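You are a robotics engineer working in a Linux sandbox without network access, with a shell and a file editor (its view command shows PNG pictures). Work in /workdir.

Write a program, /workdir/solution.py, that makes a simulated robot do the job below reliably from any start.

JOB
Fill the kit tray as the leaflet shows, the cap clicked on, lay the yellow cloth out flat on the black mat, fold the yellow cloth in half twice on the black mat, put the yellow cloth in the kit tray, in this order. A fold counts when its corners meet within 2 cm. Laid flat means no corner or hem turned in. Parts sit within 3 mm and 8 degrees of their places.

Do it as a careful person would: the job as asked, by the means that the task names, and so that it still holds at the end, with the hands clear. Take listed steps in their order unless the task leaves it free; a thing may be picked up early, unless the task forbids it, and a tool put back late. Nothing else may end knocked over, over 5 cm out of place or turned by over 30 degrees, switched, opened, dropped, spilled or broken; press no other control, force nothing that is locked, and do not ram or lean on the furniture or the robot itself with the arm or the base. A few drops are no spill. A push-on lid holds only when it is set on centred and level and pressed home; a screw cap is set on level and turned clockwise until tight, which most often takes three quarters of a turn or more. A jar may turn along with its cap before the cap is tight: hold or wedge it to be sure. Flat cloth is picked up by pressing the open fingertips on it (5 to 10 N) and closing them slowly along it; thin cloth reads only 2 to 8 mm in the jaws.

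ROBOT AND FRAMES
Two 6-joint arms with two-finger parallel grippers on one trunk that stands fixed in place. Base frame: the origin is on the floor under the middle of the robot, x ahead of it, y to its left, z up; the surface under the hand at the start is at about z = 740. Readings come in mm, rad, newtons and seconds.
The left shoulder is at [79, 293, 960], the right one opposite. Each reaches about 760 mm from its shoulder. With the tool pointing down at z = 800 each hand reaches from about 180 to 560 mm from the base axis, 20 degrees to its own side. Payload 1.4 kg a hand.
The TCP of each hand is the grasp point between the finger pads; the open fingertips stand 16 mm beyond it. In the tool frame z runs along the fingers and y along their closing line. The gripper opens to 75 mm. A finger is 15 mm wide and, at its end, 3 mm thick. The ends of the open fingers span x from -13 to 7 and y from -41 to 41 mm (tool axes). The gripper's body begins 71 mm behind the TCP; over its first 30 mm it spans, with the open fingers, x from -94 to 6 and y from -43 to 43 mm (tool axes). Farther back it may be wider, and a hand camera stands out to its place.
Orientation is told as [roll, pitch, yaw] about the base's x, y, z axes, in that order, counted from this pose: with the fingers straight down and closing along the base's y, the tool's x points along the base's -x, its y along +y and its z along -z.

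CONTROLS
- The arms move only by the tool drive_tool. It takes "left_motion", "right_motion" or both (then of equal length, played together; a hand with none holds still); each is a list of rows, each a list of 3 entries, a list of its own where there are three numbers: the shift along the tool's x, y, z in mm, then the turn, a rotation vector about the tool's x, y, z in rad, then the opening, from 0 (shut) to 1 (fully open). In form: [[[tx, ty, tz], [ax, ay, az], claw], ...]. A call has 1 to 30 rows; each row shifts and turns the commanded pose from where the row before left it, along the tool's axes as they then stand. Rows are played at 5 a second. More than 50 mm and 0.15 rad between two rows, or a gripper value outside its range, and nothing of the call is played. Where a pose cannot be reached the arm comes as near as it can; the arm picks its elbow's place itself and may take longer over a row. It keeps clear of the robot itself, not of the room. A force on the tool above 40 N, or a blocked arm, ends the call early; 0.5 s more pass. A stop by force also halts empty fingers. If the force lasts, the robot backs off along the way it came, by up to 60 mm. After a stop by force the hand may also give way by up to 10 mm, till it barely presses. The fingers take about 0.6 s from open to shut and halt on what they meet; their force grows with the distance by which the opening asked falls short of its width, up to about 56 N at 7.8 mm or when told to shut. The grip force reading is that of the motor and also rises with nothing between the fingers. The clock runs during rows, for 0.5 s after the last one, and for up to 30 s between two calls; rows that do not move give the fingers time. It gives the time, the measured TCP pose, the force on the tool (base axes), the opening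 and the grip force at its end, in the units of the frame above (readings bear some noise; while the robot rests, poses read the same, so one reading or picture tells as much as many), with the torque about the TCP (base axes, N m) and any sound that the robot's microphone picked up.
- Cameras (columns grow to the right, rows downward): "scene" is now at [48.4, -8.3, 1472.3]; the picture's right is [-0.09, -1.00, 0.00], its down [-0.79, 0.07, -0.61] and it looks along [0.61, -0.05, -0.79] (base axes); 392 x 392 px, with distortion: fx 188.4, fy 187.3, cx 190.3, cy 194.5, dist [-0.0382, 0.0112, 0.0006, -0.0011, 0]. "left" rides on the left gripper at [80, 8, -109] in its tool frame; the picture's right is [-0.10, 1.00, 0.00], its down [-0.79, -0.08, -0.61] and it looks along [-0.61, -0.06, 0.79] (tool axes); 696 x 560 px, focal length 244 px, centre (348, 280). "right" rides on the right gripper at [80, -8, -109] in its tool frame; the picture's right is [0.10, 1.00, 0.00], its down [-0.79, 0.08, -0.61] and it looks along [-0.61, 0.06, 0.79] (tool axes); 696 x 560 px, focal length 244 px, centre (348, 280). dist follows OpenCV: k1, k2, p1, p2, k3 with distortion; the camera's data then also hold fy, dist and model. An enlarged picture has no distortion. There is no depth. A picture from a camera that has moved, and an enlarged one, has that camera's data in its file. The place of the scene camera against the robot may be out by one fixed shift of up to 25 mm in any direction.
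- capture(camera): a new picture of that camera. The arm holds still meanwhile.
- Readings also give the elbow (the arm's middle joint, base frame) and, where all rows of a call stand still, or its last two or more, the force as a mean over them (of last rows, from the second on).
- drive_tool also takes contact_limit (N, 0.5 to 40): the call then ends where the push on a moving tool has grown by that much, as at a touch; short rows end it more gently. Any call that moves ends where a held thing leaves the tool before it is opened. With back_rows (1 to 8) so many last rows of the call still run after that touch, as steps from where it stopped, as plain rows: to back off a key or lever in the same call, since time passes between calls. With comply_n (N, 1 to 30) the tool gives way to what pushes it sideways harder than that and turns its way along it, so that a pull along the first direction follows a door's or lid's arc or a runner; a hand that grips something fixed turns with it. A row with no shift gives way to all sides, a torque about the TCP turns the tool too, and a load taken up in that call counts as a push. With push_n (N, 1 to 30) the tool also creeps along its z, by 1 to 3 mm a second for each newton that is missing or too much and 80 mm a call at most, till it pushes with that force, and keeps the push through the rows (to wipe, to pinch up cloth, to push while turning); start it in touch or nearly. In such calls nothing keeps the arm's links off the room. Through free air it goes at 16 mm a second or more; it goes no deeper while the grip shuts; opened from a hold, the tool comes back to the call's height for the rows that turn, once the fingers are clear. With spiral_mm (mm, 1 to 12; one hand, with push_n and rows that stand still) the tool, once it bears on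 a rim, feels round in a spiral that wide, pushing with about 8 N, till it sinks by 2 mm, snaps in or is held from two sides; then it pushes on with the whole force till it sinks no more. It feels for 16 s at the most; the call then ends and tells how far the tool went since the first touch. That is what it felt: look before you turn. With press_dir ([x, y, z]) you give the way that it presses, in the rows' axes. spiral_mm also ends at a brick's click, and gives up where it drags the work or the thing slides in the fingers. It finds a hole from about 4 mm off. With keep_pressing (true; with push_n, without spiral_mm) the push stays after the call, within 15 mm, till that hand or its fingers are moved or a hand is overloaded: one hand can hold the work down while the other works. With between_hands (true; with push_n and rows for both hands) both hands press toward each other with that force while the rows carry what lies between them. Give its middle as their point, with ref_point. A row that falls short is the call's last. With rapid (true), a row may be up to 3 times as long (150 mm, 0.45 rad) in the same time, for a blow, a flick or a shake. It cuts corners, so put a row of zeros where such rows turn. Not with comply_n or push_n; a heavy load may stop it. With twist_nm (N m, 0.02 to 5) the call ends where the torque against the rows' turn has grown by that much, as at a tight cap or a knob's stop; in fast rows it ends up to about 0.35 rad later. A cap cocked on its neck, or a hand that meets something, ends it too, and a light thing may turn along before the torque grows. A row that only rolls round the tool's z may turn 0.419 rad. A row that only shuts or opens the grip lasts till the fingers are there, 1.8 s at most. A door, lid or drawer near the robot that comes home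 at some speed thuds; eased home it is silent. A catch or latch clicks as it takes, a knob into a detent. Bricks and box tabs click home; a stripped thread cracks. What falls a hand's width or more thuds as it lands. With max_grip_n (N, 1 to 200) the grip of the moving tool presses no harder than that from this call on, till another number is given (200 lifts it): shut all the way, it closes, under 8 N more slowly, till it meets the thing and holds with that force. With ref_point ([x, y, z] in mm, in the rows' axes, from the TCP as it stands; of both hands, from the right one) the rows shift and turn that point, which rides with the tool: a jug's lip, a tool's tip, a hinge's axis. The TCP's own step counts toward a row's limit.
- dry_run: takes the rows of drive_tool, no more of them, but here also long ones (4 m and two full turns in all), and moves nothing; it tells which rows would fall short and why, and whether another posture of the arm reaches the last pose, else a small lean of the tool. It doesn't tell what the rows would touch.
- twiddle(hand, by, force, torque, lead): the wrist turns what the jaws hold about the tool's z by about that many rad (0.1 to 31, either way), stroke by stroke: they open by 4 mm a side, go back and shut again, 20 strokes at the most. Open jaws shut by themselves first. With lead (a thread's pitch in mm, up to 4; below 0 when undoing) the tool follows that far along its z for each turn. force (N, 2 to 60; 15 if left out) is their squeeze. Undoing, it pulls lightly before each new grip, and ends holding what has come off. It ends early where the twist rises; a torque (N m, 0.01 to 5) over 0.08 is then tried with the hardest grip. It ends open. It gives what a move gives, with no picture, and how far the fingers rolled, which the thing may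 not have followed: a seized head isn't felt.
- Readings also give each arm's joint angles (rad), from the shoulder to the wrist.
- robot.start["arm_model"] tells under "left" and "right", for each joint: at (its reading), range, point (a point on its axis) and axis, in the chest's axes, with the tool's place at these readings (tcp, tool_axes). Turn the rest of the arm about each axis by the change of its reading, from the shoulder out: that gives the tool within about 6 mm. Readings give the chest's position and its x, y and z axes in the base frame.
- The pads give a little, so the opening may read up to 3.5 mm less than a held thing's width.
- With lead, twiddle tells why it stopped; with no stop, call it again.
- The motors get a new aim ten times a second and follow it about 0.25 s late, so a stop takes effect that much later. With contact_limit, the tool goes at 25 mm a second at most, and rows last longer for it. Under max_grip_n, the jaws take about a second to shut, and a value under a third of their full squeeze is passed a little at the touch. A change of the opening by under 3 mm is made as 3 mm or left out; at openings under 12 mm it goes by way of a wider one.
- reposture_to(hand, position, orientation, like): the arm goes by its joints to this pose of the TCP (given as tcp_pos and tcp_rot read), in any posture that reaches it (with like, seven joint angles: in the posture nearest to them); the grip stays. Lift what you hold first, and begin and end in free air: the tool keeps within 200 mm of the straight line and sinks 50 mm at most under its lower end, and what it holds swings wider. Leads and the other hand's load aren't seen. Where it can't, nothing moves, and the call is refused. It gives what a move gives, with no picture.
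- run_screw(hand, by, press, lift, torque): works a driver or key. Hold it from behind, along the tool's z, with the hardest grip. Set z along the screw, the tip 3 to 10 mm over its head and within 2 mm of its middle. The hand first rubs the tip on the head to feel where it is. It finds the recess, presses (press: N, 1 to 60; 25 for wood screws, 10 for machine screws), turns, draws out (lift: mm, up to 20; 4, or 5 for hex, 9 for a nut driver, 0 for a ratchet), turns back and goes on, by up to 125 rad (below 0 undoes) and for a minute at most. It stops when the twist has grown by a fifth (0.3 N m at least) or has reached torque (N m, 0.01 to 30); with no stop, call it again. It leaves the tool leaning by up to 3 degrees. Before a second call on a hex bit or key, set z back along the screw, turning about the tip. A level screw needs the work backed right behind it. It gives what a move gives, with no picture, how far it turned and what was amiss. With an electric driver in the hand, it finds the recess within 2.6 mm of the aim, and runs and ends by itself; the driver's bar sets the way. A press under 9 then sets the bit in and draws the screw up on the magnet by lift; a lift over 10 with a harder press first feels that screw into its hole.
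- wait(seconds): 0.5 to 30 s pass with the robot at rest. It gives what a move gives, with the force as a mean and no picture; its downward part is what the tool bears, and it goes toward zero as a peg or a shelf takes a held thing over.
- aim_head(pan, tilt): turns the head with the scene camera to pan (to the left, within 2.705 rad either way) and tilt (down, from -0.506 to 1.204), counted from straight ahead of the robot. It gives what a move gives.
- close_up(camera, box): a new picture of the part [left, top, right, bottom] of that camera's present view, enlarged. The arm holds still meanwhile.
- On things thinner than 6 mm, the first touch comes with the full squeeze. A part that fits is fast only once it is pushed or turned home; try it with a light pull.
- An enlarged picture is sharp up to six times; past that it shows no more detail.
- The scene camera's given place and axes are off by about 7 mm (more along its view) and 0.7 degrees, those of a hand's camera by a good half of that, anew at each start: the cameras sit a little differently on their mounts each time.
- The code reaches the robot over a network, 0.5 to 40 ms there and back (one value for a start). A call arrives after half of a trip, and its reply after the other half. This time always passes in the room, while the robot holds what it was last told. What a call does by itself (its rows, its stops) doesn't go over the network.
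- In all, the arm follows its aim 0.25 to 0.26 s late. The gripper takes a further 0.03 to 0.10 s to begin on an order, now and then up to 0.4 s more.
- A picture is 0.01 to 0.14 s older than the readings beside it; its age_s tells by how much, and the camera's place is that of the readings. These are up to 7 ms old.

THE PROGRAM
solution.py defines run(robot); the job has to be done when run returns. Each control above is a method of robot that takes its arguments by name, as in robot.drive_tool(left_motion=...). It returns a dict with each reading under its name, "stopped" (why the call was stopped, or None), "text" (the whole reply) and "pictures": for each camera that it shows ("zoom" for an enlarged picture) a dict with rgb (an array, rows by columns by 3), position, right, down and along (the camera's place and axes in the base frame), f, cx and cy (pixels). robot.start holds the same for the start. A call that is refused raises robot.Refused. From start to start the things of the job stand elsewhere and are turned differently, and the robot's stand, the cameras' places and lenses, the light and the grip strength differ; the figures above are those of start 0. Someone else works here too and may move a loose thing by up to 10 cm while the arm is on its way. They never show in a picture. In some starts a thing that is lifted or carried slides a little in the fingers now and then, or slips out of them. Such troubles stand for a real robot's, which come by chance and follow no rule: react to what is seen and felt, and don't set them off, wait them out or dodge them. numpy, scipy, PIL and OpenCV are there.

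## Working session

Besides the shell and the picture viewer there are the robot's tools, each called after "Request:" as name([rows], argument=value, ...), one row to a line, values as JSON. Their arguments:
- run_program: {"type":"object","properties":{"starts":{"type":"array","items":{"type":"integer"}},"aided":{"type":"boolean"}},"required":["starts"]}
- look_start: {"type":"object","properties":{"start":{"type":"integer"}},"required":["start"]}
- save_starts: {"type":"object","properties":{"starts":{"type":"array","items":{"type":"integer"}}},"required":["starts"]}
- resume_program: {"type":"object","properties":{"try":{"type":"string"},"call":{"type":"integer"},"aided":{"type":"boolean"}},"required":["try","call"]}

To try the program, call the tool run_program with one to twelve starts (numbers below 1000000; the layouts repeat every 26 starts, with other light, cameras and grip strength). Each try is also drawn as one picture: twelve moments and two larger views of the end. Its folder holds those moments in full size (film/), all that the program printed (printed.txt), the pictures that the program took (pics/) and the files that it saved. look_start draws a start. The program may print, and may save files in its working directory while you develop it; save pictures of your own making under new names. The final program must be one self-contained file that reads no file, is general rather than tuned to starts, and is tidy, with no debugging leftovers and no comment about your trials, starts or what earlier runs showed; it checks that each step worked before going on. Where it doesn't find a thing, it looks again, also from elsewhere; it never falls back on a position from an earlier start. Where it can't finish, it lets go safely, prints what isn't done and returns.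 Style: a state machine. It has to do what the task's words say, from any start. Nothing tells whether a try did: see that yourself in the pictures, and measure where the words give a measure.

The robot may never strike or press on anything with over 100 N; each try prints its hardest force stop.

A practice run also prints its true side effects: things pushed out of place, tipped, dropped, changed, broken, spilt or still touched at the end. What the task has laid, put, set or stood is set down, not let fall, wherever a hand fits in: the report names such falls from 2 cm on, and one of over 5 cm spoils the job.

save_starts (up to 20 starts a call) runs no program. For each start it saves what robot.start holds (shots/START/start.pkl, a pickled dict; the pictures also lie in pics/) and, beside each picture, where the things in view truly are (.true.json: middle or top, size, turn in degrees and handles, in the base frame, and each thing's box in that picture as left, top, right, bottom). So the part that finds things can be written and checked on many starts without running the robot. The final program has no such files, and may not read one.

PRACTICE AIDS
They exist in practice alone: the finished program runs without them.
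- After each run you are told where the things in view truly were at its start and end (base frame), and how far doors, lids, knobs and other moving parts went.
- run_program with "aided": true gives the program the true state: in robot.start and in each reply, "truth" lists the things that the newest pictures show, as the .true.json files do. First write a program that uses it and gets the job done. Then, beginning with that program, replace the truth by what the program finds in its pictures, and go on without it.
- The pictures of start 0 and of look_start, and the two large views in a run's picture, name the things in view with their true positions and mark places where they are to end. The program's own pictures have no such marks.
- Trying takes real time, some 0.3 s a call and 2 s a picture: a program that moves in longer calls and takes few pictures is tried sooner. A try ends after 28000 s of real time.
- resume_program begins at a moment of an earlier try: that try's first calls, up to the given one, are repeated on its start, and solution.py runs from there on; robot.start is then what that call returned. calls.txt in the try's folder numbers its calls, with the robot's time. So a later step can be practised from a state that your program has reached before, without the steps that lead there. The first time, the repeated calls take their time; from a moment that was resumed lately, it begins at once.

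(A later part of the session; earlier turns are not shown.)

```bash
cd /workdir; cat src/62_folding.py
```

```text
# ---------------------------------------------------------------- folding the cloth and putting it away

JAW_GAP = 28.0
PIN_GAP = 46.0
CREASE_GAP = 56.0
STRIP_HALF = np.array([63.0, 125.0])
PAD_HALF = np.array([63.0, 63.0])
STRIP_BITE = np.array([22.0, 28.0])         # the lower fingertip's aim: in from the hem, back from its loose corners
PAD_BITE = np.array([31.0, 24.0])
RIDGE = 22.0                                # how far a pinched crease lies inside the jaws


def jaw_axes(way, tilt, sense):
    """Axes of a hand whose fingers lean towards the heading way, one finger above the other."""
    return hand_axes(way + sense * np.pi / 2, tilt, way)


def jaw_tcp(xy, height, axes, gap=JAW_GAP):
    """The TCP that puts the tip of the lower finger at this place."""
    return tcp_for(at(xy, height), axes) + axes[..., 1] * np.sign(axes[..., 2:, 1]) * (gap / 2 + 3)


def jaw_tip(arm):
    position, axes = arm.pose
    return position - jaw_tcp([0, 0], -TABLE_Z, axes, arm.gap)


class Hem:
    """An open edge of folded cloth, between two of its corners: the end of the fold and the loose corners.

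    A finger that is under the fold can run along the hem and so get under all layers at the corners."""

    def __init__(self, corners, folded, loose):
        self.folded, self.loose, self.opposite = corners[folded], corners[loose], corners[(2 * loose - folded) % 4]
        self.inward = unit(corners[(2 * folded - loose) % 4] - self.folded + self.opposite - self.loose)
        self.sense = np.sign(cross2(self.inward, self.loose - self.folded))
        self.along = left_of(self.inward) * self.sense
        self.door = self.folded + self.inward * 22

    def pad(self):
        """The place of the pad that comes of turning this hem of a strip over, and the ends of the pad's hem at that fold."""
        return Frame(self.opposite - (self.along + self.inward) * PAD_HALF[0], heading(self.along)), (0, 3)[::int(self.sense)]

    def spot(self, bite):
        return self.loose + self.inward * bite[0] - self.along * bite[1]

    def way(self, angle):
        """The heading that is turned by this angle from along the hem towards the cloth."""
        return heading(self.along) - self.sense * angle


class Slip:
    """How one hand gets to grip a hem near its loose corners while the other pins the cloth down."""

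    def __init__(self, arm, hem, spot, entry, grip, cost):
        self.arm, self.hem, self.spot, self.entry, self.grip, self.cost = arm, hem, spot, entry, grip, cost
        self.pin = self.poses = self.exit = None

    def axes(self, shares):
        """The hand's axes when its angle and its tilt have gone these shares of the way from the entry to the grip."""
        angle, tilt = self.entry + (self.grip - self.entry) * shares
        return jaw_axes(self.hem.way(angle), tilt, self.hem.sense)

    def doorstep(self, depth):
        return self.hem.door + towards(self.hem.way(self.entry[0])) * depth

    def turned(self, turn, tilt, twist):
        """The hand's axes when the gripped corners have been turned over, like a page, by this angle."""
        way = self.hem.way(self.grip[0])
        bend = (np.pi / 2 - tilt) * np.cos(turn)
        return (rot_z(twist) @ rot(np.r_[left_of(self.hem.inward), 0] * turn) @ rot(np.r_[left_of(towards(way)), 0] * bend)
                @ jaw_axes(way, np.pi / 2, self.hem.sense))


class FoldHands(SpreadHands):
    """Grips the loose corners of folded cloth between the flats of the fingers, which leaves no crease."""

    SHORT, ALONG, ARC = 10.0, 1.0, 92.0
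    LAYING = ((185, 136), (172, 122), (102, 98), (42, 40), (0, 20))      # run and height; the hems meet the mat at a flat angle

    def cheapest(self, arm, axes, cost, stations, **options):
        """The index of the cheapest axes that allow the lower fingertip at each (xy, height, gap), or None."""
        good = np.all([self.rig.allows(arm, jaw_tcp(xy, height, axes, gap), axes, 0.13, 8, skim=14, **options)
                       for xy, height, gap in stations], 0) & (cost < np.inf)
        return np.flatnonzero(good)[cost[good].argmin()] if good.any() else None

    def slip_plans(self, arm, hem, bite, depths):
        """Ways for a hand to grip a hem near its loose corners, starting with its fingertip at these depths in the door."""
        angle, tilt = grid(np.arange(0.5, 1.01, 0.1), [0.9, 1.0, 1.1])
        cost = 3 * (angle - 0.7) ** 2 + 2 * (1.1 - tilt)
        spot = hem.spot(bite)
        i = self.cheapest(arm, jaw_axes(hem.way(angle), tilt, hem.sense), cost,
                          [(hem.door + towards(hem.way(angle)) * depth, height, JAW_GAP) for depth in depths for height in (0, 45)])
        if i is None:
            return
        entry, entry_cost = np.array([angle[i], tilt[i]]), cost[i]
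        angle, tilt = grid(np.arange(0.6, 1.11, 0.1), [0.7, 0.8, 0.9])
        cost = entry_cost + 2 * (angle - 0.8) ** 2 + (0.9 - tilt)
        while (i := self.cheapest(arm, jaw_axes(hem.way(angle), tilt, hem.sense), cost,
                                  [(spot, 0, JAW_GAP), (spot, 5, 3), (spot, 50, 3)])) is not None:
            plan = Slip(arm, hem, spot, entry, np.array([angle[i], tilt[i]]), cost[i])
            if self.cheapest(arm, plan.axes([1, 0])[None], np.zeros(1), [(spot, 0, JAW_GAP)]) is not None:
                yield plan
            cost = np.where(angle < angle[i], cost, np.inf)

    def plan_page(self, plan):
        """Add the poses that turn the gripped end over, like a page, on to the other end; True if there are any."""
        hem, start = plan.hem, plan.spot
        end = hem.opposite + hem.along * (self.ALONG - STRIP_BITE[1]) - hem.inward * (STRIP_BITE[0] + self.SHORT)
        tilt, twist = grid(np.arange(0.4, 0.91, 0.1), np.arange(-3, 4) * 0.1)
        cost = 0.6 * np.abs(0.8 - tilt) + 8 * twist ** 2
        way = hem.way(-plan.grip[0]) + twist
        out = end + hem.inward * 22 - towards(way) * 8
        i = self.cheapest(plan.arm, jaw_axes(way, tilt, -hem.sense), cost,
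                          [(end + hem.inward * 10, 10, 3), (end, 45, 3), (out, 10, 25), (out, 40, 25)])
        if i is None:
            return False
        plan.poses, plan.exit, plan.cost = [], np.r_[out[i] - end, 3], plan.cost + cost[i]
        for turn in np.linspace(0, np.pi, 11)[1:]:
            share = (1 - np.cos(turn)) / 2
            axes = plan.turned(turn, plan.grip[1] if turn < np.pi / 2 else tilt[i], twist[i] * share)
            tip = at(start + (end - start) * share, 14 + self.ARC * np.sin(turn))
            plan.poses.append((tip - axes @ [-3.0, 0.0, TIP], axes))
        return self.rig.allows(plan.arm, *map(np.array, zip(*plan.poses)), 0.1, 8, skim=14).all()

    def plan_delivery(self, plan, pad, bed):
        """Add the poses that lay the gripped pad in the bed, its far corner first; True if there are any."""
        quarter, skew, twist, tilt = grid(np.arange(4), np.arange(-3, 4) * 0.1, np.arange(-2, 3) * 0.15, np.arange(0.3, 0.91, 0.15))
        cost = 3 * skew ** 2 + 3 * twist ** 2 + 0.5 * np.abs(tilt - 0.65)
        turn = bed.yaw + quarter * np.pi / 2 + skew - pad.yaw
        ahead = towards(heading(pad.xy - plan.spot) + turn)
        end = bed.xy - ahead * (norm(pad.xy - plan.spot) - 2)
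        way = plan.hem.way(plan.grip[0]) + turn + twist
        axes = jaw_axes(way, tilt, plan.hem.sense)
        path = [(end + ahead * forward, height, 3) for forward, height in ((75, 185), (75, 135), (35, 55), (0, 16))]
        i = self.cheapest(plan.arm, axes, cost, path + [(end, 16, 20), (end - towards(way) * 20, 45, 20)], ignore=("bed",))
        if i is None:
            return False
        plan.poses = [(jaw_tcp(xy[i], height, axes[i], 3), axes[i]) for xy, height, _ in path]
        plan.exit, plan.cost = np.r_[-towards(way[i]) * 26, 20], plan.cost + cost[i]
        return True

    def plan_pin(self, plan):
        """Find where and how the other hand can press the cloth down with both fingertips, near the fold; True if it can."""
        rig, hem, arm, other = self.rig, plan.hem, plan.arm, self.rig.other(plan.arm)
        stations = [(plan.doorstep(-20), 50, 0), (plan.doorstep(14), 0, 0), (plan.spot, 0, 1)]
        stations += [(hem.door + (plan.spot - hem.door) * share, 0, [1, 0]) for share in (0.4, 0.7, 1)]
        passing = [arm.balls(jaw_tcp(xy, height, plan.axes(shares)), plan.axes(shares), JAW_GAP) for xy, height, shares in stations]
        passing = np.vstack([centres for centres, _ in passing]), np.hstack([radii for _, radii in passing])
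        swing, tilt, depth, opening = grid(np.arange(-6, 7) * 0.3, np.arange(0, 0.91, 0.15), [70, 80, 90, 100], [PIN_GAP, 0])
        yaw = heading(hem.door - other.base) + swing
        axes = hand_axes(yaw, tilt)
        reach = axes[:, :2, 1] * (np.sign(axes[:, :2, 1] @ hem.along) * opening / 2)[:, None]
        spots = hem.folded + hem.inward * depth[:, None] + hem.along * 16 + reach
        cost = (depth - 70) / 60 + 0.5 * (opening == 0) + 0.1 * tilt + 0.02 * swing ** 2
        good = np.abs(depth + 2 * reach @ hem.inward - 88) < 25
        for height in (0, 62):
            good[good] = rig.allows(other, tcp_for(at(spots[good], height), axes[good]), axes[good], skim=8)
        if good.any():
            cost[good] += crowding(ball_gap(other.balls(tcp_for(at(spots[good]), axes[good]), axes[good], PIN_GAP), passing) + APART - 12)
        i = np.where(good, cost, np.inf).argmin()
        plan.pin, plan.cost = (spots[i], axes[i], opening[i]), plan.cost + cost[i] / 2
        return good[i] and cost[i] < np.inf

    def best_pinned(self, plans):
        return next((plan for plan in sorted(plans, key=lambda plan: plan.cost)[:4] if self.plan_pin(plan)), None)

    def plan_quartering(self, arm, strip, side):
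        """A hand's cheapest second fold for a strip whose loose edges lie to this side of its frame's x, or None."""
        hem = Hem(strip.world(box_corners(STRIP_HALF)), *((1, 0) if arm is self.rig.left else (2, 3))[::side])
        return self.best_pinned(filter(self.plan_page, self.slip_plans(arm, hem, STRIP_BITE, (14,))))

    def plan_packing(self, pad, corners, ends, bed):
        """The cheapest way to grip the pad by the hem with these ends and lay it in the bed, or None."""
        plans = [next(self.slip_plans(arm, Hem(corners, *ends), PAD_BITE, (-20, 14)), None) for arm in self.rig.arms]
        return self.best_pinned([plan for plan in plans if plan and self.plan_delivery(plan, pad, bed)])

    def best_place(self, frame, half, turns, worth, pace):
        """Of the places on the mat for a cloth of this half size, the best as (cost, place, plan), or None.

        worth(place, limit) gives (cost, plan) or None; a shift by pace from frame counts as a cost of 1."""
        mat, places, best = self.rig.mat, [], (3.0, None)
        for x, y, turn in zip(*grid(np.arange(-80, 81, 20), np.arange(-105, 106, 21), turns)):
            place = Frame(mat.world([x, y]), frame.yaw + turn)
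            if (np.abs(mat.local(place.world(box_corners(half)))) < MAT_HALF - 16).all():
                places.append(((norm(place.xy - frame.xy) + 100 * abs(turn)) / pace, place))
        for effort, place in sorted(places, key=lambda place: place[0]):
            if effort > best[0] - 0.1:
                break
            found = worth(place, best[0] - effort)
            if found is not None and effort + found[0] < best[0]:
                best = (effort + found[0], place, found[1])
        return best[1] and best

    def plan_shove(self, pad, ends, bed):
        """The place and the shove that bring the pad to where it can be gripped well, or None."""
        def worth(place, limit):
            plan = self.plan_packing(place, place.world(box_corners(PAD_HALF)), ends, bed)
            if plan is None or 2 * plan.cost > limit:
                return None
            turn = wrap(place.yaw - pad.yaw)
            track = np.linspace(pad.xy, place.xy, int(max(abs(turn) / 0.09, norm(place.xy - pad.xy) / 12)) + 2)
            shoves = [(shove[0], {arm: track}, shove[1]) for arm in self.rig.arms if (shove := self.shove_plan({arm: track}, turn))]
            return (2 * plan.cost, min(shoves, key=lambda shove: shove[0])[1:]) if shoves else None

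        return self.best_place(pad, PAD_HALF, np.arange(-12, 13) * 0.25, worth, 400.0)

    def plan_halving(self, corners, bed):
        """How two hands pinch the flat cloth on its middle line and lay it down doubled, or None.

        Gives the spots, the postures, the turn, the paths and the plan for the second fold."""
        left, right = self.rig.arms
        middles, options = (corners + np.roll(corners, -1, 0)) / 2, []
        for i, side, folder in itertools.product(range(4), (1, -1), self.rig.arms):
            line = unit(middles[i] - middles[i - 2])
            spots = {left: middles[i] - line * 18, right: middles[i - 2] + line * 18}
            frame, span = Frame(corners.mean(0), heading(line) - np.pi / 2), norm(spots[left] - spots[right]) / 2 - 1
            pinch = self.plan(spots, dict.fromkeys(spots, left_of(line)), senses={folder: -folder.side})
            if pinch is None:
                continue

            def worth(place, limit):
                fold = self.plan_quartering(folder, place, side)
                if fold is None or fold.cost > limit:
                    return None
                paths = {arm: [at(place.world([side * (back + RIDGE - STRIP_HALF[0]), arm.side * span]), height)
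                               for back, height in self.LAYING] for arm in spots}
                turn = place.yaw - frame.yaw
                return fold.cost + self.carry_cost(paths, turn, trail=fold.hem.along), (spots, pinch[1], turn, paths, fold)

            self.adopt(pinch[1])
            found = self.best_place(frame, STRIP_HALF, np.arange(-6, 7) * 0.2, worth, 600.0)
            if found is not None:
                options.append((pinch[0] + found[0], found[2]))
        best = (np.inf, None)
        for cost, plan in sorted(options, key=lambda option: option[0]):
            if cost + 0.3 < best[0]:
                packing = self.plan_shove(*plan[-1].hem.pad(), bed) or (4.0,)
                best = min(best, (cost + packing[0] / 2, plan), key=lambda option: option[0])
        return best[1]

    def flaps(self, arm, inward):
        """How far the pinched cloth reaches to the left and to the right of a line that runs inward from the fingers."""
        view, steps = self.rig.hand_view(arm), np.arange(70, 135, 0.5)
        points = self.touch(arm) + inward * np.arange(0, 31, 5)[:, None, None] + left_of(inward) * np.outer([1, -1], steps)[:, None, :, None]
        pixels = view.project(at(points, 2))
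        reaches = steps[0] + 0.5 * (sample(yellowness(view.rgb), pixels) > 0.6).sum(-1)
        seen = view.sees(pixels).all(-1); SNAP2(view, 'flaps_' + arm.name, pixels)
        return np.array([np.median(side[good]) for side, good in zip(reaches, seen)]) if seen.any(1).all() else None

    def halve(self, spots, ways, turn, paths, fold):
        """Make the first fold, and leave one finger under its end; False if the cloth was not caught."""
        rig, arm = self.rig, fold.arm
        self.approach(spots, ways, CREASE_GAP)
        if not self.pinch(spots, CREASE_GAP):
            self.spread({hand: self.axes[hand][:2, 1] for hand in spots}, 20)
            return False
        for hand in spots: inward = unit(spots[rig.other(hand)] - spots[hand]); log('   flaps', hand.name, self.flaps(hand, inward), 'gap', hand.gap, 'lead', -np.sign(left_of(inward) @ rot_z(-turn)[:2, :2] @ fold.hem.along)); FLAPS(hand, inward)
        self.carry({hand: [self.tip(hand) + UP * 130, path[0]] for hand, path in paths.items()}, turn)
        HUNG(fold)
        self.carry({hand: path[1:] for hand, path in paths.items()}, trail=fold.hem.along)
        rig.settle(*spots)
        log('   lean', [(hand.name, (hand.goal[1][:2, 2] @ fold.hem.along).round(2), (hand.goal[1][:2, 2] @ fold.hem.inward).round(2)) for hand in spots]); REL('laid', fold)
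        if not self.holds(*spots):
            return False
        tip, axes = jaw_tip(arm), arm.goal[1]
        gaps = np.linspace(3, JAW_GAP, 6)
        rig.play({arm: rig.joint_path(arm, [(jaw_tcp(tip, tip[2] - TABLE_Z, axes, gap), axes) for gap in gaps])}, {arm: gaps / FULL_GAP})
        self.holding.discard(arm)
        self.follow({arm: [(jaw_tcp(fold.doorstep(26), 6, fold.axes(0)), fold.axes(0))]}, step=12); REL('swivel', fold)
        self.withdraw(rig.other(arm))
        return True

    def skim(self, arm, stations, rows):
        """Take the lower fingertip through (xy, height, axes), a few at a time, holding it to its line.

        A fingertip that touches the mat digs in, so it is raised a little whenever it does."""
        lead, first, raised = np.zeros(3), 0, 0.0
        while first < len(stations):
            part = stations[first:first + rows]
            path = self.rig.joint_path(arm, [(jaw_tcp(xy, height + raised, axes) + lead, axes) for xy, height, axes in part])
            if self.rig.play({arm: path}, contact_limit=16):
                lead = lead + np.clip(0.6 * (at(part[-1][0], part[-1][1] + raised) - jaw_tip(arm)), -1.5, 1.5)
                first, raised = first + rows, raised + 0.7 * (arm.force[2] > 8)
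            else:
                raised += 1.0
                self.rig.shift(arm, UP * 2)
            if raised > 4:
                raise Trouble("a finger stuck on the mat")

    def pin(self, plan):
        other, (spot, axes, opening) = self.rig.other(plan.arm), plan.pin
        log('   pin', ((spot - plan.hem.folded) @ np.c_[plan.hem.inward, plan.hem.along]).round(), (axes[:2, 1] @ np.c_[plan.hem.inward, plan.hem.along]).round(1), opening)
        self.approach({other: spot}, {other: (0, axes)}, opening)
        self.hover({other: spot}, 25)
        self.rig.settle(other, within=3)
        self.hover({other: spot}, 4, step=7)
        self.slide({other: (spot, spot)}, 8, rows=2)

    def feel_floor(self, arm, xy, axes):
        """Touch the mat with the lower fingertip; gives the height at which that seems to be."""
        touch = self.rig.joint_path(arm, [(jaw_tcp(xy, 0, axes), axes)])[0]
        self.rig.play({arm: [(arm.aim + touch) / 2, touch] + [touch + arm.give(touch, -UP * 5)] * 2})
        return jaw_tip(arm)[2] - TABLE_Z

    def enter(self, plan):
        """Slip the lower finger under the fold from outside; gives the floor's height."""
        rig, arm, axes = self.rig, plan.arm, plan.axes(0)
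        outside, inside = plan.doorstep(-20), plan.doorstep(14)
        above, near = rig.joint_path(arm, [(jaw_tcp(outside, height, axes), axes) for height in (50, 12)])
        rig.swing({arm: above}, claws={arm: JAW_GAP / FULL_GAP})
        rig.play({arm: [(above + near) / 2, near]})
        rig.settle(arm)
        floor = self.feel_floor(arm, outside, axes)
        heights = floor + 2.2 + np.array([2.5, 2, 1, 0.5, 0, 0, 0, 0, 0, 0.5, 1, 1])
        self.skim(arm, [(xy, height, axes) for xy, height in zip(np.linspace(outside, inside, 12), heights)], 2)
        return floor

    def slip(self, plan, floor, thickness):
        """Run the lower finger along the hem and grip; True if the jaws hold all layers, which are at least this thick."""
        rig, arm, hem, other = self.rig, plan.arm, plan.hem, self.rig.other(plan.arm)
        inside = jaw_tip(arm)[:2]
        drift = hem.inward * ((plan.spot - inside) @ hem.inward)
        self.skim(arm, [(inside + (plan.spot - inside - drift) * share + drift * min(3 * share, 1), floor + 3.5,
                         plan.axes([min(3 * share, 1), 0])) for share in np.linspace(0, 1, 13)[1:]], 4)
        shares = np.minimum(np.arange(8) / 5, 1)
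        turns, gaps = [plan.axes([1, share]) for share in shares], JAW_GAP + (3 - JAW_GAP) * shares
        shutting = rig.joint_path(arm, [(jaw_tcp(plan.spot, floor + 4, axes, gap), axes) for axes, gap in zip(turns, gaps)])
        rig.play({arm: shutting}, {arm: (gaps - 3) / FULL_GAP})
        self.adopt({arm: (0, turns[-1])})
        self.holding.add(arm)
        log('   slip gap', arm.gap, arm.name, 'cost', round(plan.cost, 2), plan.entry.round(1), plan.grip.round(1), 'floor', round(floor, 1)); REL('slip', plan)
        if not (held := arm.gap >= thickness):
            self.slip_out(arm, np.r_[-towards(hem.way(plan.grip[0])) * 26, 5])
        self.hover({other: plan.pin[0]}, 6)
        for _ in range(2):
            rig.edge_away(other)
        rig.park(other)
        return held

    def slip_out(self, arm, way):
        """Open the jaws and draw the lower finger this way out from under the cloth."""
        position, axes = arm.goal
        position = position + axes[:, 1] * np.sign(axes[2, 1]) * 8
        self.follow({arm: [(position, axes)]}, claws={arm: 20 / FULL_GAP}, step=4)
        self.holding.discard(arm)
        self.follow({arm: [(position + way, axes)]}, step=8)
        self.rig.play({arm: np.linspace(arm.aim, self.rig.raised(arm, arm.aim, 45), 6)[1:]})

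    def far_offset(self, hem):
        """How far the corners at the strip's other end lie from where they usually do, as the scene camera shows it."""
        view = self.rig.scene_view(at(hem.opposite + box_corners([60, 60])))
        offset, steps = np.zeros(2), np.arange(-25, 25, 0.5)
        for way, aside, usual in ((hem.inward, hem.along, 2.0), (hem.along, hem.inward, 8.0)):
            pixels = view.project(at(hem.opposite - aside * np.arange(12, 33, 4)[:, None, None] + way * steps[:, None], 3))
            reaches = (steps[0] + 0.5 * (sample(yellowness(view.rgb), pixels) > 0.6).sum(-1))[view.sees(pixels).all(-1)]
            if len(reaches) > 2:
                offset += way * np.clip(np.median(reaches) - usual, -12, 12)
        log('   far', (offset @ np.c_[hem.inward, hem.along]).round(1)); SNAP2(view, 'far', pixels[None])
        return offset

    def quarter(self, plan):
        """With a finger under the strip's end, make the second fold; False if the jaws did not get both layers."""
        self.pin(plan); REL('pinned', plan); MARK('pinned', plan=plan)
        if not self.slip(plan, self.feel_floor(plan.arm, plan.doorstep(26), plan.axes(0)), 1.9):
            return False
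        offsets = np.linspace(np.zeros(3), np.r_[self.far_offset(plan.hem), 0], len(plan.poses))
        poses = [(position + offset, axes) for (position, axes), offset in zip(plan.poses, offsets)]
        reachable = self.rig.allows(plan.arm, *map(np.array, zip(*poses)), 0.03, 4, skim=14).all()
        MARK('slip', plan=plan); self.follow({plan.arm: poses if reachable else plan.poses})
        self.rig.settle(plan.arm); REL('down', plan)
        self.slip_out(plan.arm, plan.exit); REL('out', plan)
        return True

    def deliver(self, plan):
        """Grip the pad and lay it in the bed; False if the jaws did not get all layers."""
        rig, arm = self.rig, plan.arm
        MARK('pad', plan=plan); self.pin(plan)
        if not self.slip(plan, self.enter(plan), 3.9):
            return False
        rig.shift(arm, UP * 45)
        rig.swing({arm: rig.joint_path(arm, plan.poses[:1])[0]}); CLOTH('   over')
        self.follow({arm: plan.poses[1:]}, step=12)
        rig.settle(arm); CLOTH('   down')
        self.slip_out(arm, plan.exit)
        return True
```

```bash
cd /workdir; cat src/58_bench.py; cat src/59_parts.py
```

```text
# ---------------------------------------------------------------- what stands where

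class Bench:
    """Keeps track of the tray, the parts and the cloth, and tells the rig what to keep clear of."""

    TILES = [(60, -110), (60, 110), (240, -110), (240, 110), (-90, -110), (-90, 110), (240, 340), (-20, 340), (60, -300)]

    def __init__(self, rig):
        self.rig, self.tray, self.cloth = rig, None, None
        self.poses, self.views = {}, []
        self.publish()

    def publish(self):
        mat = self.rig.mat
        boxes = {"back of the bench": (Frame(mat.world([650, 100]), mat.yaw), np.array([300, 600]), 300),
                 "side of the bench": (Frame(mat.world([100, -565]), mat.yaw), np.array([270, 300]), 45)}
        boxes.update({part.name: part.obstacle(*pose) for part, pose in self.poses.items()})
        if self.tray is not None:
            boxes.update(self.tray.obstacles())
        self.rig.obstacles = boxes

    def put(self, part, pose):
        self.poses.pop(part, None)
        if pose is not None:
            self.poses[part] = pose
        self.publish()

    def on_bench(self, xy):
        return (np.abs(self.rig.mat.local(xy) - [130, 60]) < [305, 460]).all(-1)

    def seat(self, part):
        """Where the part belongs."""
        if part is CAP:
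            foot, axis = self.poses[SPRAY]
            return foot + axis * CAP_SEAT, axis
        return self.tray.seat(part)

    def seated(self, part):
        known = part in self.poses and (part is not CAP or self.seated(SPRAY))
        return known and norm(self.poses[part][0] - self.seat(part)[0]) < 3

    def wide_view(self):
        return self.rig.scene_view(at(self.rig.mat.world([130, 110] + box_corners([290, 400]))))

    def look_at_tray(self):
        """True if the scene camera shows the tray; what sits in it goes along with it."""
        before = self.tray
        inside = [part for part in self.poses if self.seated(part)] if before else []
        for rough in (before, None):
            rough = rough or find_tray(self.wide_view(), self.rig.mat)
            if rough is not None:
                view = self.rig.scene_view(rough.foam_corners())
                for part in inside:
                    view.hide(part.hull(at(rough.world(before.local(self.poses[part][0])), self.poses[part][0][2] - TABLE_Z), UP))
                tray, _, share = rough.fitted(view)
                if share > 0.5:
                    self.move_tray(tray)
                    return True
        return False

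    def check_seats(self):
        """If a part does not show in its place as it should, see whether it stands on the bench instead."""
        inside = [part for part in PARTS if self.seated(part) and part is not CAP]
        view = inside and self.rig.scene_view(np.vstack([self.tray.foam_corners() + UP * height for height in (0, 70)]))
        for part in inside:
            if not self.stands_right(part, view):
                self.put(part, self.search(part, {}) or self.seat(part)); log('   DOUBT', part.name, self.seated(part))

    def move_tray(self, tray):
        inside = [part for part in PARTS if self.tray and self.seated(part)]
        self.tray = tray
        for part in inside:
            self.poses[part] = self.seat(part)
        self.publish()

    def spot(self, part, view, near=None, within=130.0):
        """The pose of a loose part in a picture, or None."""
        if part is CAP:
            for other, pose in self.poses.items():
                if other is not CAP:
                    view.hide(other.hull(*pose))

        def allowed(xy):
            outside = (np.abs(self.tray.local(xy)) > Tray.HALF + 5).any(-1)
            return self.on_bench(xy) & outside & (near is None or norm(xy - near[:2]) < within)

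        return part.find(view, allowed)

    def tile(self, xy, half=130):
        return self.rig.scene_view(np.vstack([at(xy[:2] + box_corners([half, half]), height) for height in (0, 60)]))

    def search(self, part, views):
        """The pose of a loose part as the scene camera shows it, or None; views keeps the pictures for the next search."""
        tiles, last = self.rig.mat.world(self.TILES), self.poses.get(part)
        for i in range(len(tiles)) if last is None else np.argsort(norm(tiles - last[0][:2])):
            if i not in views:
                views[i] = self.tile(tiles[i])
            rough = self.spot(part, views[i])
            pose = rough and self.spot(part, self.tile(rough[0], 70), rough[0], 40)
            if pose:
                return pose
        return None

    def look_for(self, parts):
        """Find these loose parts with the scene camera, or else with the hands' cameras; gives those that none shows."""
        views = {}
        for part in sorted(parts, key=lambda part: part is CAP):
            self.put(part, self.search(part, views))
        away = unit(self.cloth.mean(0) - self.rig.scene["position"][:2])
        for xy in [self.cloth[(self.cloth @ away).argmax()], self.cloth.mean(0), *self.rig.mat.world(self.TILES)]:
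            missing = [part for part in parts if part not in self.poses]
            view = missing and self.rig.peek(at(xy + box_corners([90, 90])), enlarged=True)
            for part in missing if view else ():
                self.put(part, self.spot(part, view)); log('   peeked', part.name, self.poses.get(part))
        return [part for part in parts if part not in self.poses]

    def stands_right(self, part, view):
        """Whether the part's colour shows, and keeps within the outline that it has when it is in its place."""
        foot, axis = self.poses[part]
        rings = [foot + axis * height + at(towards(np.arange(12) * np.pi / 6) * (part.radius + out), -TABLE_Z)
                 for out, over in ((3, 4), (22, 22)) for height in (0, part.bands[-1][1] + over)]
        inner, outer = (view.covered(np.vstack(pair)) for pair in (rings[:2], rings[2:]))
        coloured = (part.tone(view) > 0.5) & outer
        log('   stands', part.name, coloured.sum(), inner.sum(), (coloured & ~inner).sum())
        return coloured.sum() > 0.04 * inner.sum() and (coloured & ~inner).sum() <= 0.15 * coloured.sum() + 20

    def cloth_unmoved(self):
        """Whether the scene camera shows the cloth's edge where it was seen last."""
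        view = self.rig.scene_view(np.vstack([at(self.cloth + offset) for offset in box_corners([14, 14])]))
        inward = left_of(unit(np.roll(self.cloth, -4, 0) - np.roll(self.cloth, 4, 0)))
        pixels = view.project(at(np.array([self.cloth + inward * 7, self.cloth - inward * 7]), 4))
        inner, outer = sample(yellowness(view.rgb), pixels)[:, view.sees(pixels).all(0)] > 0.6
        log('   unmoved', (outer | ~inner).sum(), len(inner))
        return (outer | ~inner).sum() < 0.5 * len(inner) + 30

    def look_at_cloth(self, height=3.0, closely=False):
        """True if the cameras show the cloth; closely, a hand's camera fills in what the scene camera does not show."""
        rig = self.rig
        rough = cloth_outline([self.wide_view()], height, rig.mat.world([0, 130]), 420, 3)[0]
        if rough is None or not closely:
            self.cloth = rough
            return rough is not None
        views = self.views = [rig.scene_view(np.vstack([at(rough + offset, height) for offset in box_corners([14, 14])]))]; G['view'] = views[0]
        while True:
            self.cloth, cut = cloth_outline(views, height, (rough.min(0) + rough.max(0)) / 2, np.ptp(rough, axis=0).max() / 2 + 70, 0.7)
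            if self.cloth is None or len(cut) == 0 or len(views) > 2:
                return self.cloth is not None
            view = rig.peek(at(cut[np.argsort(cut[:, 0])[len(cut) // 2]] + box_corners([55, 55]))); log('   peek', len(cut), cut.mean(0), view is not None)
            if view is None:
                return True
            views.append(view); G['peek'] = view


# ---------------------------------------------------------------- handling the parts

class Hold:
    """A way for an arm to hold a part: the hand's axes, and the TCP's place against the part's foot."""

    def __init__(self, arm, part, pose, axes, offset):
        self.arm, self.part, self.pose, self.axes, self.offset = arm, part, pose, axes, offset


class PartHands:
    """Picks up the parts, stands them on the bench, and puts them in their places."""

    TILTS = np.r_[np.arange(-9, 11) * 0.1, 1.1, 1.15, 1.2, 1.23]
    STAND_OFF = 70.0

    def __init__(self, rig, bench):
        self.rig, self.bench = rig, bench
        self.part = self.inside = None

    def holds(self, arm, part, pose, rise):
        """For each tilt of the hand against the part: the cost (inf if there is none), axes and offset of the best hold."""
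        foot, axis = pose
        swings = np.arange(-9, 10) * 0.2 if axis[2] > 0.7 else np.zeros(2)
        facings = at(towards(heading(foot[:2] - arm.base) + swings), -TABLE_Z) if axis[2] > 0.7 else np.array([UP, -UP])
        tilts = self.TILTS[:, None, None]
        x, z = -facings * np.cos(tilts) - axis * np.sin(tilts), facings * np.sin(tilts) - axis * np.cos(tilts)
        axes = np.stack([x, np.cross(z, x), z], -1)
        # The fingertips stay above the foam; the flattest holds, for far parts, take them high up and by the fingertips.
        along = (3 if part is CAP else Tray.FOAM - Tray.FLOOR + 5) + TIP * np.cos(tilts) + 10 * np.abs(np.sin(tilts))
        position = foot + np.where(tilts > 1.05, axis * min(part.height - 10, 60) - z * 9, axis * along)
        position = position + UP * np.maximum(tcp_for(at([0, 0], 3), axes) - position, 0)
        outward = at(unit(foot[:2] - arm.base), -TABLE_Z) * np.where(tilts > 1.05, 2, 6)
        stations = np.array([position + outward, position + outward + UP * rise, position - z * self.STAND_OFF])
        room = arm.rough_joints(stations, axes)[1].min(0)
        good, clear = room > 0.08, np.zeros(room.shape)
        ignore = (part.name, "foam", "near rim", "far rim") + ("spray",) * (part is CAP and rise > 30)
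        clear[good] = self.rig.clearance(stations[:, good], axes[good], ignore, skim=8, gap=2 * part.radius + 22).min(0)
        cost = 0.06 * swings ** 2 + 0.04 / np.maximum(room, 0.01) + 3 / np.maximum(clear, 0.1)
        cost = np.where(good & (clear > 5), cost, np.inf)
        best = np.arange(len(cost)), self.rig.varied(cost).argmin(1)
        return cost[best] + 0.5 * (self.TILTS - 0.25) ** 2, axes[best], position[best] - foot

    def plan(self, part, source, target, rise):
        """The cost and the holds at both ends for taking a part from one pose to another with one hand."""
        best = (np.inf, None, None)
        for arm in self.rig.arms:
            ends = [self.holds(arm, part, source, 25), self.holds(arm, part, target, rise)]
            cost = ends[0][0] + ends[1][0]
            i = self.rig.varied(cost).argmin()
            if cost[i] < best[0]:
                best = (cost[i], *(Hold(arm, part, pose, end[1][i], end[2][i]) for pose, end in zip((source, target), ends)))
        return best

    def seat_cost(self, part, tray):
        """How awkward it is, at best, to put the part in its place in a tray that stands so."""
        return min(self.holds(arm, part, tray.seat(part), 40)[0].min() for arm in self.rig.arms)

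    def free_spots(self, part):
        """Places on and behind the mat where a part can stand well apart from everything else."""
        spots = self.rig.mat.world(np.stack(grid(np.arange(-110, 241, 50), np.arange(-150, 151, 50)), -1))
        gaps = [norm(np.maximum(np.abs(frame.local(spots)) - half, 0))
                for name, (frame, half, _) in self.rig.obstacles.items() if name != part.name]
        gaps.append(norm(spots[:, None] - self.bench.cloth).min(1))
        return spots[np.min(gaps, 0) > 50]

    def plan_relay(self, part, spots, target):
        """Like plan, by way of that one of the spots from which the part is best taken on to the target."""
        source, best = self.bench.poses[part], (np.inf, None, None)
        for xy in spots:
            cost, *holds = self.plan(part, source, (at(xy), UP), 25)
            if cost < 2 * best[0]:
                cost = 0.3 * cost + min(self.plan(part, (at(xy), UP), target, 40)[0], 10 + norm(xy - target[0][:2]) / 100)
                best = min(best, (cost + norm(xy - source[0][:2]) / 3000, *holds), key=lambda option: option[0])
        return best

    def sight(self, hold):
        """Look at the part from before it; its pose, or None."""
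        arm, part = hold.arm, hold.part
        around = np.vstack([part.hull(*hold.pose) + np.r_[offset, 0] for offset in box_corners([18, 18])])
        return (self.bench.spot(part, self.rig.hand_zoom(arm, around), hold.pose[0], 35)
                or self.bench.spot(part, self.rig.hand_view(arm), hold.pose[0]))

    def pick(self, hold):
        """True if the hand has lifted the part."""
        rig, arm, part, axes = self.rig, hold.arm, hold.part, hold.axes
        back, opening = axes[:, 2] * self.STAND_OFF, (2 * part.radius + 22) / FULL_GAP
        rig.park(rig.other(arm))
        rig.swing({arm: rig.joint_path(arm, [(hold.pose[0] + hold.offset - back, axes)])[0]}, claws={arm: opening})
        pose = self.sight(hold)
        log('   sight', part.name, pose and (pose[0] - hold.pose[0]).round(1))
        if pose is None or norm(pose[0] - hold.pose[0]) > 20 or pose[1] @ hold.pose[1] < 0.97:
            return False
        position = pose[0] + hold.offset
        position = next((position - axes[:, 2] * short for short in (0, 3) if arm.reach((position - axes[:, 2] * short, axes), 0.03) is not None),
                        position - axes[:, 2] * 6)
        rig.line(arm, (position - back * 0.7, axes), (position - back * 0.2, axes), step=12)
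        rig.line(arm, (position, axes), step=7)
        rig.settle(arm, within=3)
        rig.grip({arm: 0}, 7, max_grip_n=30)
        hand = arm.pose
        log('   gap', arm.gap, 'miss', (hand[0] - position).round(1))
        self.part = part
        if abs(arm.gap - 2 * part.radius + 1) > 4:
            self.release(arm)
            return False
        self.bench.put(part, None)
        self.take_in(arm, ((pose[0] - hand[0]) @ hand[1] * [1, 0, 1], unit(pose[1] @ hand[1] * [1, 0, 1])))
        return rig.shift(arm, UP * 25, step=8)

    def take_in(self, arm, inside):
        """Note the part's pose in the tool's axes."""
        self.inside, arm.load = inside, self.part.balls(*inside)

    def held(self, hand):
        return hand[0] + hand[1] @ self.inside[0], hand[1] @ self.inside[1]

    def hand_for(self, axes, pose):
        """The hand's pose, with about these axes, that brings the held part to this pose."""
        axis = axes @ self.inside[1]
        axes = rot(unit(np.cross(axis, pose[1])) * np.arccos(np.clip(axis @ pose[1], -1, 1))) @ axes
        return pose[0] - axes @ self.inside[0], axes

    def measure(self, arm, part):
        """See how the part sits in the fingers; gives the picture, or None if the part is not there."""
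        view = self.rig.hand_zoom(arm, part.hull(*self.held(arm.pose)), 20)
        hand, (foot, axis) = view.hand, self.inside
        grip = -(foot @ axis)

        def pose(x):
            turned = rot([x[4], x[3], 0]) @ axis
            return hand[0] + hand[1] @ (foot + (axis - turned) * grip + x[:3]), hand[1] @ turned

        slips = np.array([np.r_[axis * down + np.cross([0, 1, 0], axis) * out, turn, 0]
                          for down, out, turn in zip(*grid(np.arange(-6, 19, 3), np.arange(-6, 7, 3), np.arange(-3, 4) * 0.1))])
        scores = part.scores(view, *map(np.array, zip(*map(pose, slips))))
        fits = [part.fit(view, lambda x: pose(slip + x), [2.5, 0.4, 2.5, 0.03, 0.005], 4) for slip in (np.zeros(5), slips[scores.argmax()])]
        (seen, direction), share = fits[int(fits[1][1] > fits[0][1] + 0.15)]
        log('   in hand', ((seen - hand[0]) @ hand[1] - foot).round(1), np.degrees(np.cross(axis, direction @ hand[1])).round(1), [round(f[1], 2) for f in fits]); SNAP(view, part.name)
        if share < 0.4:
            return None
        self.take_in(arm, ((seen - hand[0]) @ hand[1], direction @ hand[1]))
        return view

    def release(self, arm):
        rig = self.rig
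        arm.relax()
        rig.grip({arm: arm.claw}, 1)
        rig.grip({arm: (2 * self.part.radius + 20) / FULL_GAP}, 4, max_grip_n=200)
        self.part, arm.load = None, np.empty((0, 4))
        position, axes = arm.goal
        rig.line(arm, (position - axes[:, 2] * self.STAND_OFF, axes), step=12)

    def bring(self, hold, height):
        """Carry the part to this height above its new place; False if it was lost on the way."""
        rig, arm = self.rig, hold.arm
        rig.swing({arm: rig.joint_path(arm, [self.hand_for(hold.axes, (hold.pose[0] + UP * height, hold.pose[1]))])[0]}, step=25)
        return arm.gap > 2 * hold.part.radius - 6

    def set_down(self, hold):
        rig, arm, part = self.rig, hold.arm, hold.part
        if not self.bring(hold, 25):
            return False
        self.measure(arm, part)
        rig.line(arm, self.hand_for(hold.axes, (hold.pose[0] + UP * 8, hold.pose[1])), step=8)
        rig.line(arm, self.hand_for(hold.axes, (hold.pose[0] - UP * 5, hold.pose[1])), step=3)
        self.bench.put(part, (at(self.held(arm.pose)[0]), hold.pose[1]))
        self.release(arm)
        return True

    def put_aside(self, arm):
        """Stand the held part on the nearest free spot that the hand can serve."""
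        self.rig.lift(arm, 25)
        position, axes = arm.pose
        for xy in sorted(self.free_spots(self.part), key=lambda spot: norm(spot - position[:2])):
            for turn in heading(xy - arm.base) - heading(axes[:2, 2] - axes[:2, 0]) + np.array([0, 0.5, -0.5, 1, -1]):
                there, turned = self.hand_for(rot_z(turn) @ axes, (at(xy), UP))
                stations = there + np.array([0 * UP, UP * 30, -turned[:, 2] * self.STAND_OFF])
                if self.rig.allows(arm, stations, np.array([turned] * 3), clear=4, skim=8).all():
                    return self.set_down(Hold(arm, self.part, (at(xy), UP), turned, None))
        return False

    def mouth(self, arm, part, known=None):
        """The middle of the rim that the held part has to pass, as the hand's camera shows it or else as it is known."""
        rig, tray = self.rig, self.bench.tray
        if part is CAP:
            foot, axis = self.bench.poses[SPRAY]
            view = rig.hand_zoom(arm, SPRAY.hull(foot + axis * 12, axis))
            view.hide(CAP.hull(*self.held(view.hand)))
            view.hide(at(foot[:2] + box_corners([19, 19]), 18), 0)
            (seen, axis), share = SPRAY.fit(view, lambda x: (foot + x[:3], rot([x[3], x[4], 0]) @ UP), [6, 6, 3, 0.015, 0.015], 8)
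            log('   spray', (seen - foot).round(1), np.degrees(axis[:2]).round(1), round(share, 2)); SNAP(view)
            return seen + axis * COLLAR if share > 0.4 else known
        view = rig.hand_zoom(arm, tray.foam_corners())
        for other, place in [(part, self.held(view.hand)), *self.bench.poses.items()]:
            view.hide(other.hull(*place), 3)
        seen, rise, share = tray.fitted(view, 10, 3)
        log('   hole', (seen.hole(part.name) - tray.hole(part.name)).round(1), round(rise, 1), round(share, 2)); SNAP(view)
        return at(seen.hole(part.name), Tray.FOAM + rise) if share > 0.35 else known

    def landing(self, q, arm, height):
        """Where the held part's foot comes to a height if the shoulder alone lowers it, and how each joint moves that point."""
        position, tool, axes, points = arm.true_chain(q)
        foot = self.held((position, tool))[0]
        slopes = np.cross(axes, foot - points)
        fall = slopes[1] / slopes[1, 2]
        return foot + fall * (height - foot[2]), (slopes - np.outer(slopes[:, 2], fall))[:, :2], slopes[1, 2]

    def hover(self, hold, mouth, height):
        """Come down to this height, to where the shoulder alone would lower the part on to the mouth."""
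        arm = hold.arm
        point = mouth + UP * height
        point = point + mouth - self.landing(self.rig.joint_path(arm, [self.hand_for(hold.axes, (point, UP))])[0], arm, mouth[2])[0]
        above, low = (self.hand_for(hold.axes, (point + UP * rise, UP)) for rise in (8, 0))
        self.rig.line(arm, *[above] * (arm.reach(above, 0.0) is not None), low, step=5)

    def dip(self, arm, mouth, depth):
        """Line the part up over the mouth and lower it by the shoulder alone; True once it is in by this depth."""
        rig = self.rig
        for n in range(16):
            point, slopes, _ = self.landing(arm.q, arm, mouth[2])
            turns = np.zeros(6)
            turns[[0, 3]] = np.linalg.solve(slopes[[0, 3]].T, (mouth - point)[:2])
            turns *= np.abs(turns) * norm(slopes) > 0.5 + 0.02 * n
            if not turns.any():
                break
            arm.nudge(turns)
            rig.grip({arm: arm.claw}, 1)
        point, _, lever = self.landing(arm.q, arm, mouth[2])
        log('   lined up', n, (point - mouth)[:2].round(1), 'height', round(self.held(arm.pose)[0][2] - mouth[2], 1))
        start = np.r_[arm.aim[0], arm.q[1], arm.aim[2:]]
        height = self.held(arm.pose)[0][2] - mouth[2]
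        for below in np.arange(depth - 2, depth + 13, 3.5):
            end = start - np.eye(6)[1] * (height + below) / lever
            rig.play({arm: np.linspace(arm.aim, end, 2 + int(abs((end - arm.aim)[1] * lever) / 4))[1:]})
            if self.held(arm.pose)[0][2] < mouth[2] - depth:
                break
        log('   dipped', below, (self.held(arm.pose)[0] - mouth).round(1), arm.force); TRUTH(G['part'])
        return self.held(arm.pose)[0][2] < mouth[2] - depth

    def gauge(self, arm, part):
        """With the part resting on the rim, its distance from the camera can be told exactly; False if it is lost."""
        mouth, view = self.mouth(arm, part), self.measure(arm, part)
        if mouth is None or view is None:
            return arm.gap > 2 * part.radius - 6
        foot = self.held(view.hand)[0]
        ray = foot + unit((view.position - foot) * [1, 1, 0]) * part.radius - view.position
        foot = foot + ray * np.clip((mouth[2] - foot[2]) / ray[2], -0.06, 0.06)
        log('   by touch', (foot - mouth).round(1), 'moved', (foot - self.held(view.hand)[0]).round(1))
        self.take_in(arm, ((foot - view.hand[0]) @ view.hand[1], self.inside[1]))
        return True

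    def insert(self, hold):
        """Set the part lightly on its hole, or the cap on the spray, with a better aim each time, until it goes home."""
        rig, arm, part = self.rig, hold.arm, hold.part
        G['part'] = part
        depth, height = (COLLAR - CAP_SEAT, 18) if part is CAP else (Tray.FOAM - Tray.FLOOR, 8)
        if not self.bring(hold, depth + height + 10) or self.measure(arm, part) is None:
            return False
        mouth = None
        for lead in (0, 0, 0, 1.2, -1.2, 0, 2.2, -2.2, 0):
            mouth = self.mouth(arm, part, mouth)
            if mouth is None:
                return False
            self.hover(hold, mouth, height)
            mouth = self.mouth(arm, part, mouth)
            aim = mouth + unit((mouth - arm.camera(arm.pose)[0]) * [1, 1, 0]) * lead
            if part is CAP:
                self.dip(arm, aim + UP * 10, 1)
            if self.dip(arm, aim, 4) and self.press_home(arm, part, mouth[2] - depth):
                self.bench.put(part, self.bench.seat(part))
                self.release(arm)
                return True
            held = self.gauge(arm, part)
            arm.relax()
            rig.lift(arm, height + 10 + max(mouth[2] - self.held(arm.pose)[0][2], 0))
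            if not held:
                return False
        return False

    def press_home(self, arm, part, level):
        """True if the part goes down to its seat; the cap is pressed until it snaps on."""
        rig, snaps = self.rig, self.rig.snaps
        arm.relax()
        rig.shift(arm, UP * (level - 2 - self.held(arm.pose)[0][2]), step=4)
        log('   in', round(self.held(arm.pose)[0][2] - level, 1), arm.force, rig.snaps - snaps)
        for force in (6, 10, 15, 22) if part is CAP else (3, 6):
            if rig.snaps > snaps or part is not CAP and self.held(arm.pose)[0][2] < level + 2.5:
                break
            rig.play({arm: np.linspace(arm.aim, arm.q + arm.give(arm.q, -UP * force), 4)[1:]})
            log('   pressed', force, round(self.held(arm.pose)[0][2] - level, 1), arm.force, rig.snaps - snaps)
        TRUTH(part)
        return rig.snaps > snaps if part is CAP else self.held(arm.pose)[0][2] < level + 8


class Drag:
    """A way for an arm to slide the tray to a target, holding it by a wall of its bed."""

    WALLS = ([([x, y], np.pi / 2) for x in (-92.5, 92.5) for y in (-95, -65, -35, -5)]
             + [([x, -122.5], 0.0) for x in (-60, -20, 20, 60)])
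    OPENING = 30.0

    def __init__(self, rig, bench, target):
        self.rig, self.target, self.cost, tray = rig, target, np.inf, bench.tray
        self.trays = [Tray(tray.xy + (target.xy - tray.xy) * share, tray.yaw + wrap(target.yaw - tray.yaw) * share)
                      for share in np.linspace(0, 1, 6)]
        index, turns, tilts = grid(range(len(self.WALLS)), [0, np.pi], np.arange(-8, 9) * 0.1)
        spots, along = (np.array(values)[index] for values in zip(*self.WALLS))
        axes = np.array([hand_axes(tray.yaw + along + turns, tilts) for tray in self.trays])
        positions = tcp_for(np.array([at(tray.world(spots), 13) for tray in self.trays]), axes)
        loose = [part.name for part in PARTS if not part.name in rig.obstacles or (np.abs(tray.local(rig.obstacles[part.name][0].xy)) > Tray.HALF).any()]
        clear = np.minimum(rig.clearance(positions[0], axes[0], ["bed", "near rim", "far rim", "end rim"] + loose, skim=10, gap=self.OPENING),
                           rig.clearance(positions[-1], axes[-1], [*tray.obstacles(), *(part.name for part in PARTS)], skim=10, gap=self.OPENING))
        for arm in rig.arms:
            room = np.minimum(*(arm.rough_joints(positions - axes[..., 2] * back, axes)[1].min(0) for back in (-8, 60)))
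            cost = np.where((room > 0.1) & (clear > 8), 0.5 * tilts ** 2 + 0.08 / np.maximum(room, 0.01) + 3 / np.maximum(clear, 1), np.inf)
            cost += np.maximum(45 - norm(tray.world(spots)[:, None] - bench.cloth).min(1), 0) / 30
            if cost.min() < self.cost:
                self.cost, self.arm = cost.min(), arm
                self.poses = list(zip(positions[:, cost.argmin()], axes[:, cost.argmin()]))

    def sweeps(self, part, xy):
        """Whether the tray or the hand would come near the part if it stood at these places."""
        balls = Arm.hand_balls(self.OPENING)
        centres = np.vstack([position + balls[:, :3] @ axes.T for position, axes in self.poses])
        beyond = np.stack(np.broadcast_arrays(norm(xy[..., None, :] - centres[:, :2]) - part.radius, centres[:, 2] - TABLE_Z - part.height), -1)
        by_hand = (norm(np.maximum(beyond, 0)) - np.tile(balls[:, 3], len(self.poses))).min(-1)
        by_tray = np.min([norm(np.maximum(np.abs(tray.local(xy)) - Tray.HALF, 0)) for tray in self.trays], 0) - part.radius
        return np.minimum(by_hand, by_tray) < 22

    def run(self):
        """True if the hand got hold of the wall and slid it all the way."""
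        rig, arm = self.rig, self.arm
        position, axes = self.poses[0]
        rig.park(rig.other(arm))
        rig.swing({arm: rig.joint_path(arm, [(position - axes[:, 2] * 60, axes)])[0]}, claws={arm: self.OPENING / FULL_GAP})
        view = rig.hand_zoom(arm, self.trays[0].foam_corners())
        seen, _, share = self.trays[0].fitted(view, 12, 3)
        offset = seen.world(self.trays[0].local(position)) - position[:2]
        log('   tray seen', offset.round(1), round(share, 2)); SNAP(view)
        if norm(offset) > 15 and share > 0.35:
            return False
        rig.line(arm, (position, axes), step=8)
        rig.settle(arm, within=3)
        rig.grip({arm: 0}, 7, max_grip_n=45)
        log('   wall', arm.gap, (arm.pose[0] - position).round(1))
        done = 2 < arm.gap < 9 and rig.line(arm, *self.poses[1:], step=8)
        arm.relax()
        rig.grip({arm: self.OPENING / FULL_GAP}, max_grip_n=200)
        rig.shift(arm, -arm.goal[1][:, 2] * 60, step=12)
        return done
```

```bash
cd /workdir; grep -n "STATE\|TROUBLE\|stand\|shove\|LOOK\|look" runs/175_start181/log.txt | cut -c1-220 | tail -42; tail -3 runs/175_start181/printed.txt
```

```text
224:STATE survey 855.9 64 1370
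225:   stands spray 0 5406 0
227:   stands brush 8 2617 0
229:   stands tube 0 4122 0
231:STATE place_tray 856.7 65 1382
232:TROUBLE no hand can slide the tray
233:STATE survey 858.7 65 1383
234:   stands spray 0 5369 0
236:   stands brush 6 2617 0
238:   stands tube 0 4122 0
240:STATE place_tray 859.5 66 1396
241:TROUBLE no hand can slide the tray
242:STATE survey 861.6 66 1397
243:   stands spray 0 5406 0
245:   stands brush 6 2617 0
247:   stands tube 0 4122 0
249:STATE place_tray 862.3 67 1408
250:TROUBLE no hand can slide the tray
251:STATE survey 864.3 67 1409
252:   stands spray 0 5406 0
254:   stands brush 6 2617 0
256:   stands tube 0 4122 0
258:STATE place_tray 865.1 67 1422
259:TROUBLE no hand can slide the tray
260:STATE survey 867.1 67 1423
261:   stands spray 0 5357 0
263:   stands brush 5 2617 0
265:   stands tube 0 4122 0
267:STATE place_tray 867.8 68 1435
268:TROUBLE no hand can slide the tray
269:STATE survey 869.8 68 1436
270:   stands spray 0 5369 0
272:   stands brush 5 2617 0
274:   stands tube 0 4122 0
276:STATE place_tray 870.6 68 1448
277:TROUBLE no hand can slide the tray
278:STATE survey 872.6 68 1449
279:   stands spray 0 5369 0
281:   stands brush 8 2617 0
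283:   stands tube 0 4122 0
285:STATE place_tray 873.3 69 1461
286:TROUBLE no hand can slide the tray
Stopped in the step 'place_tray', as no hand can slide the tray. Not done: putting the cloth in the tray.
```

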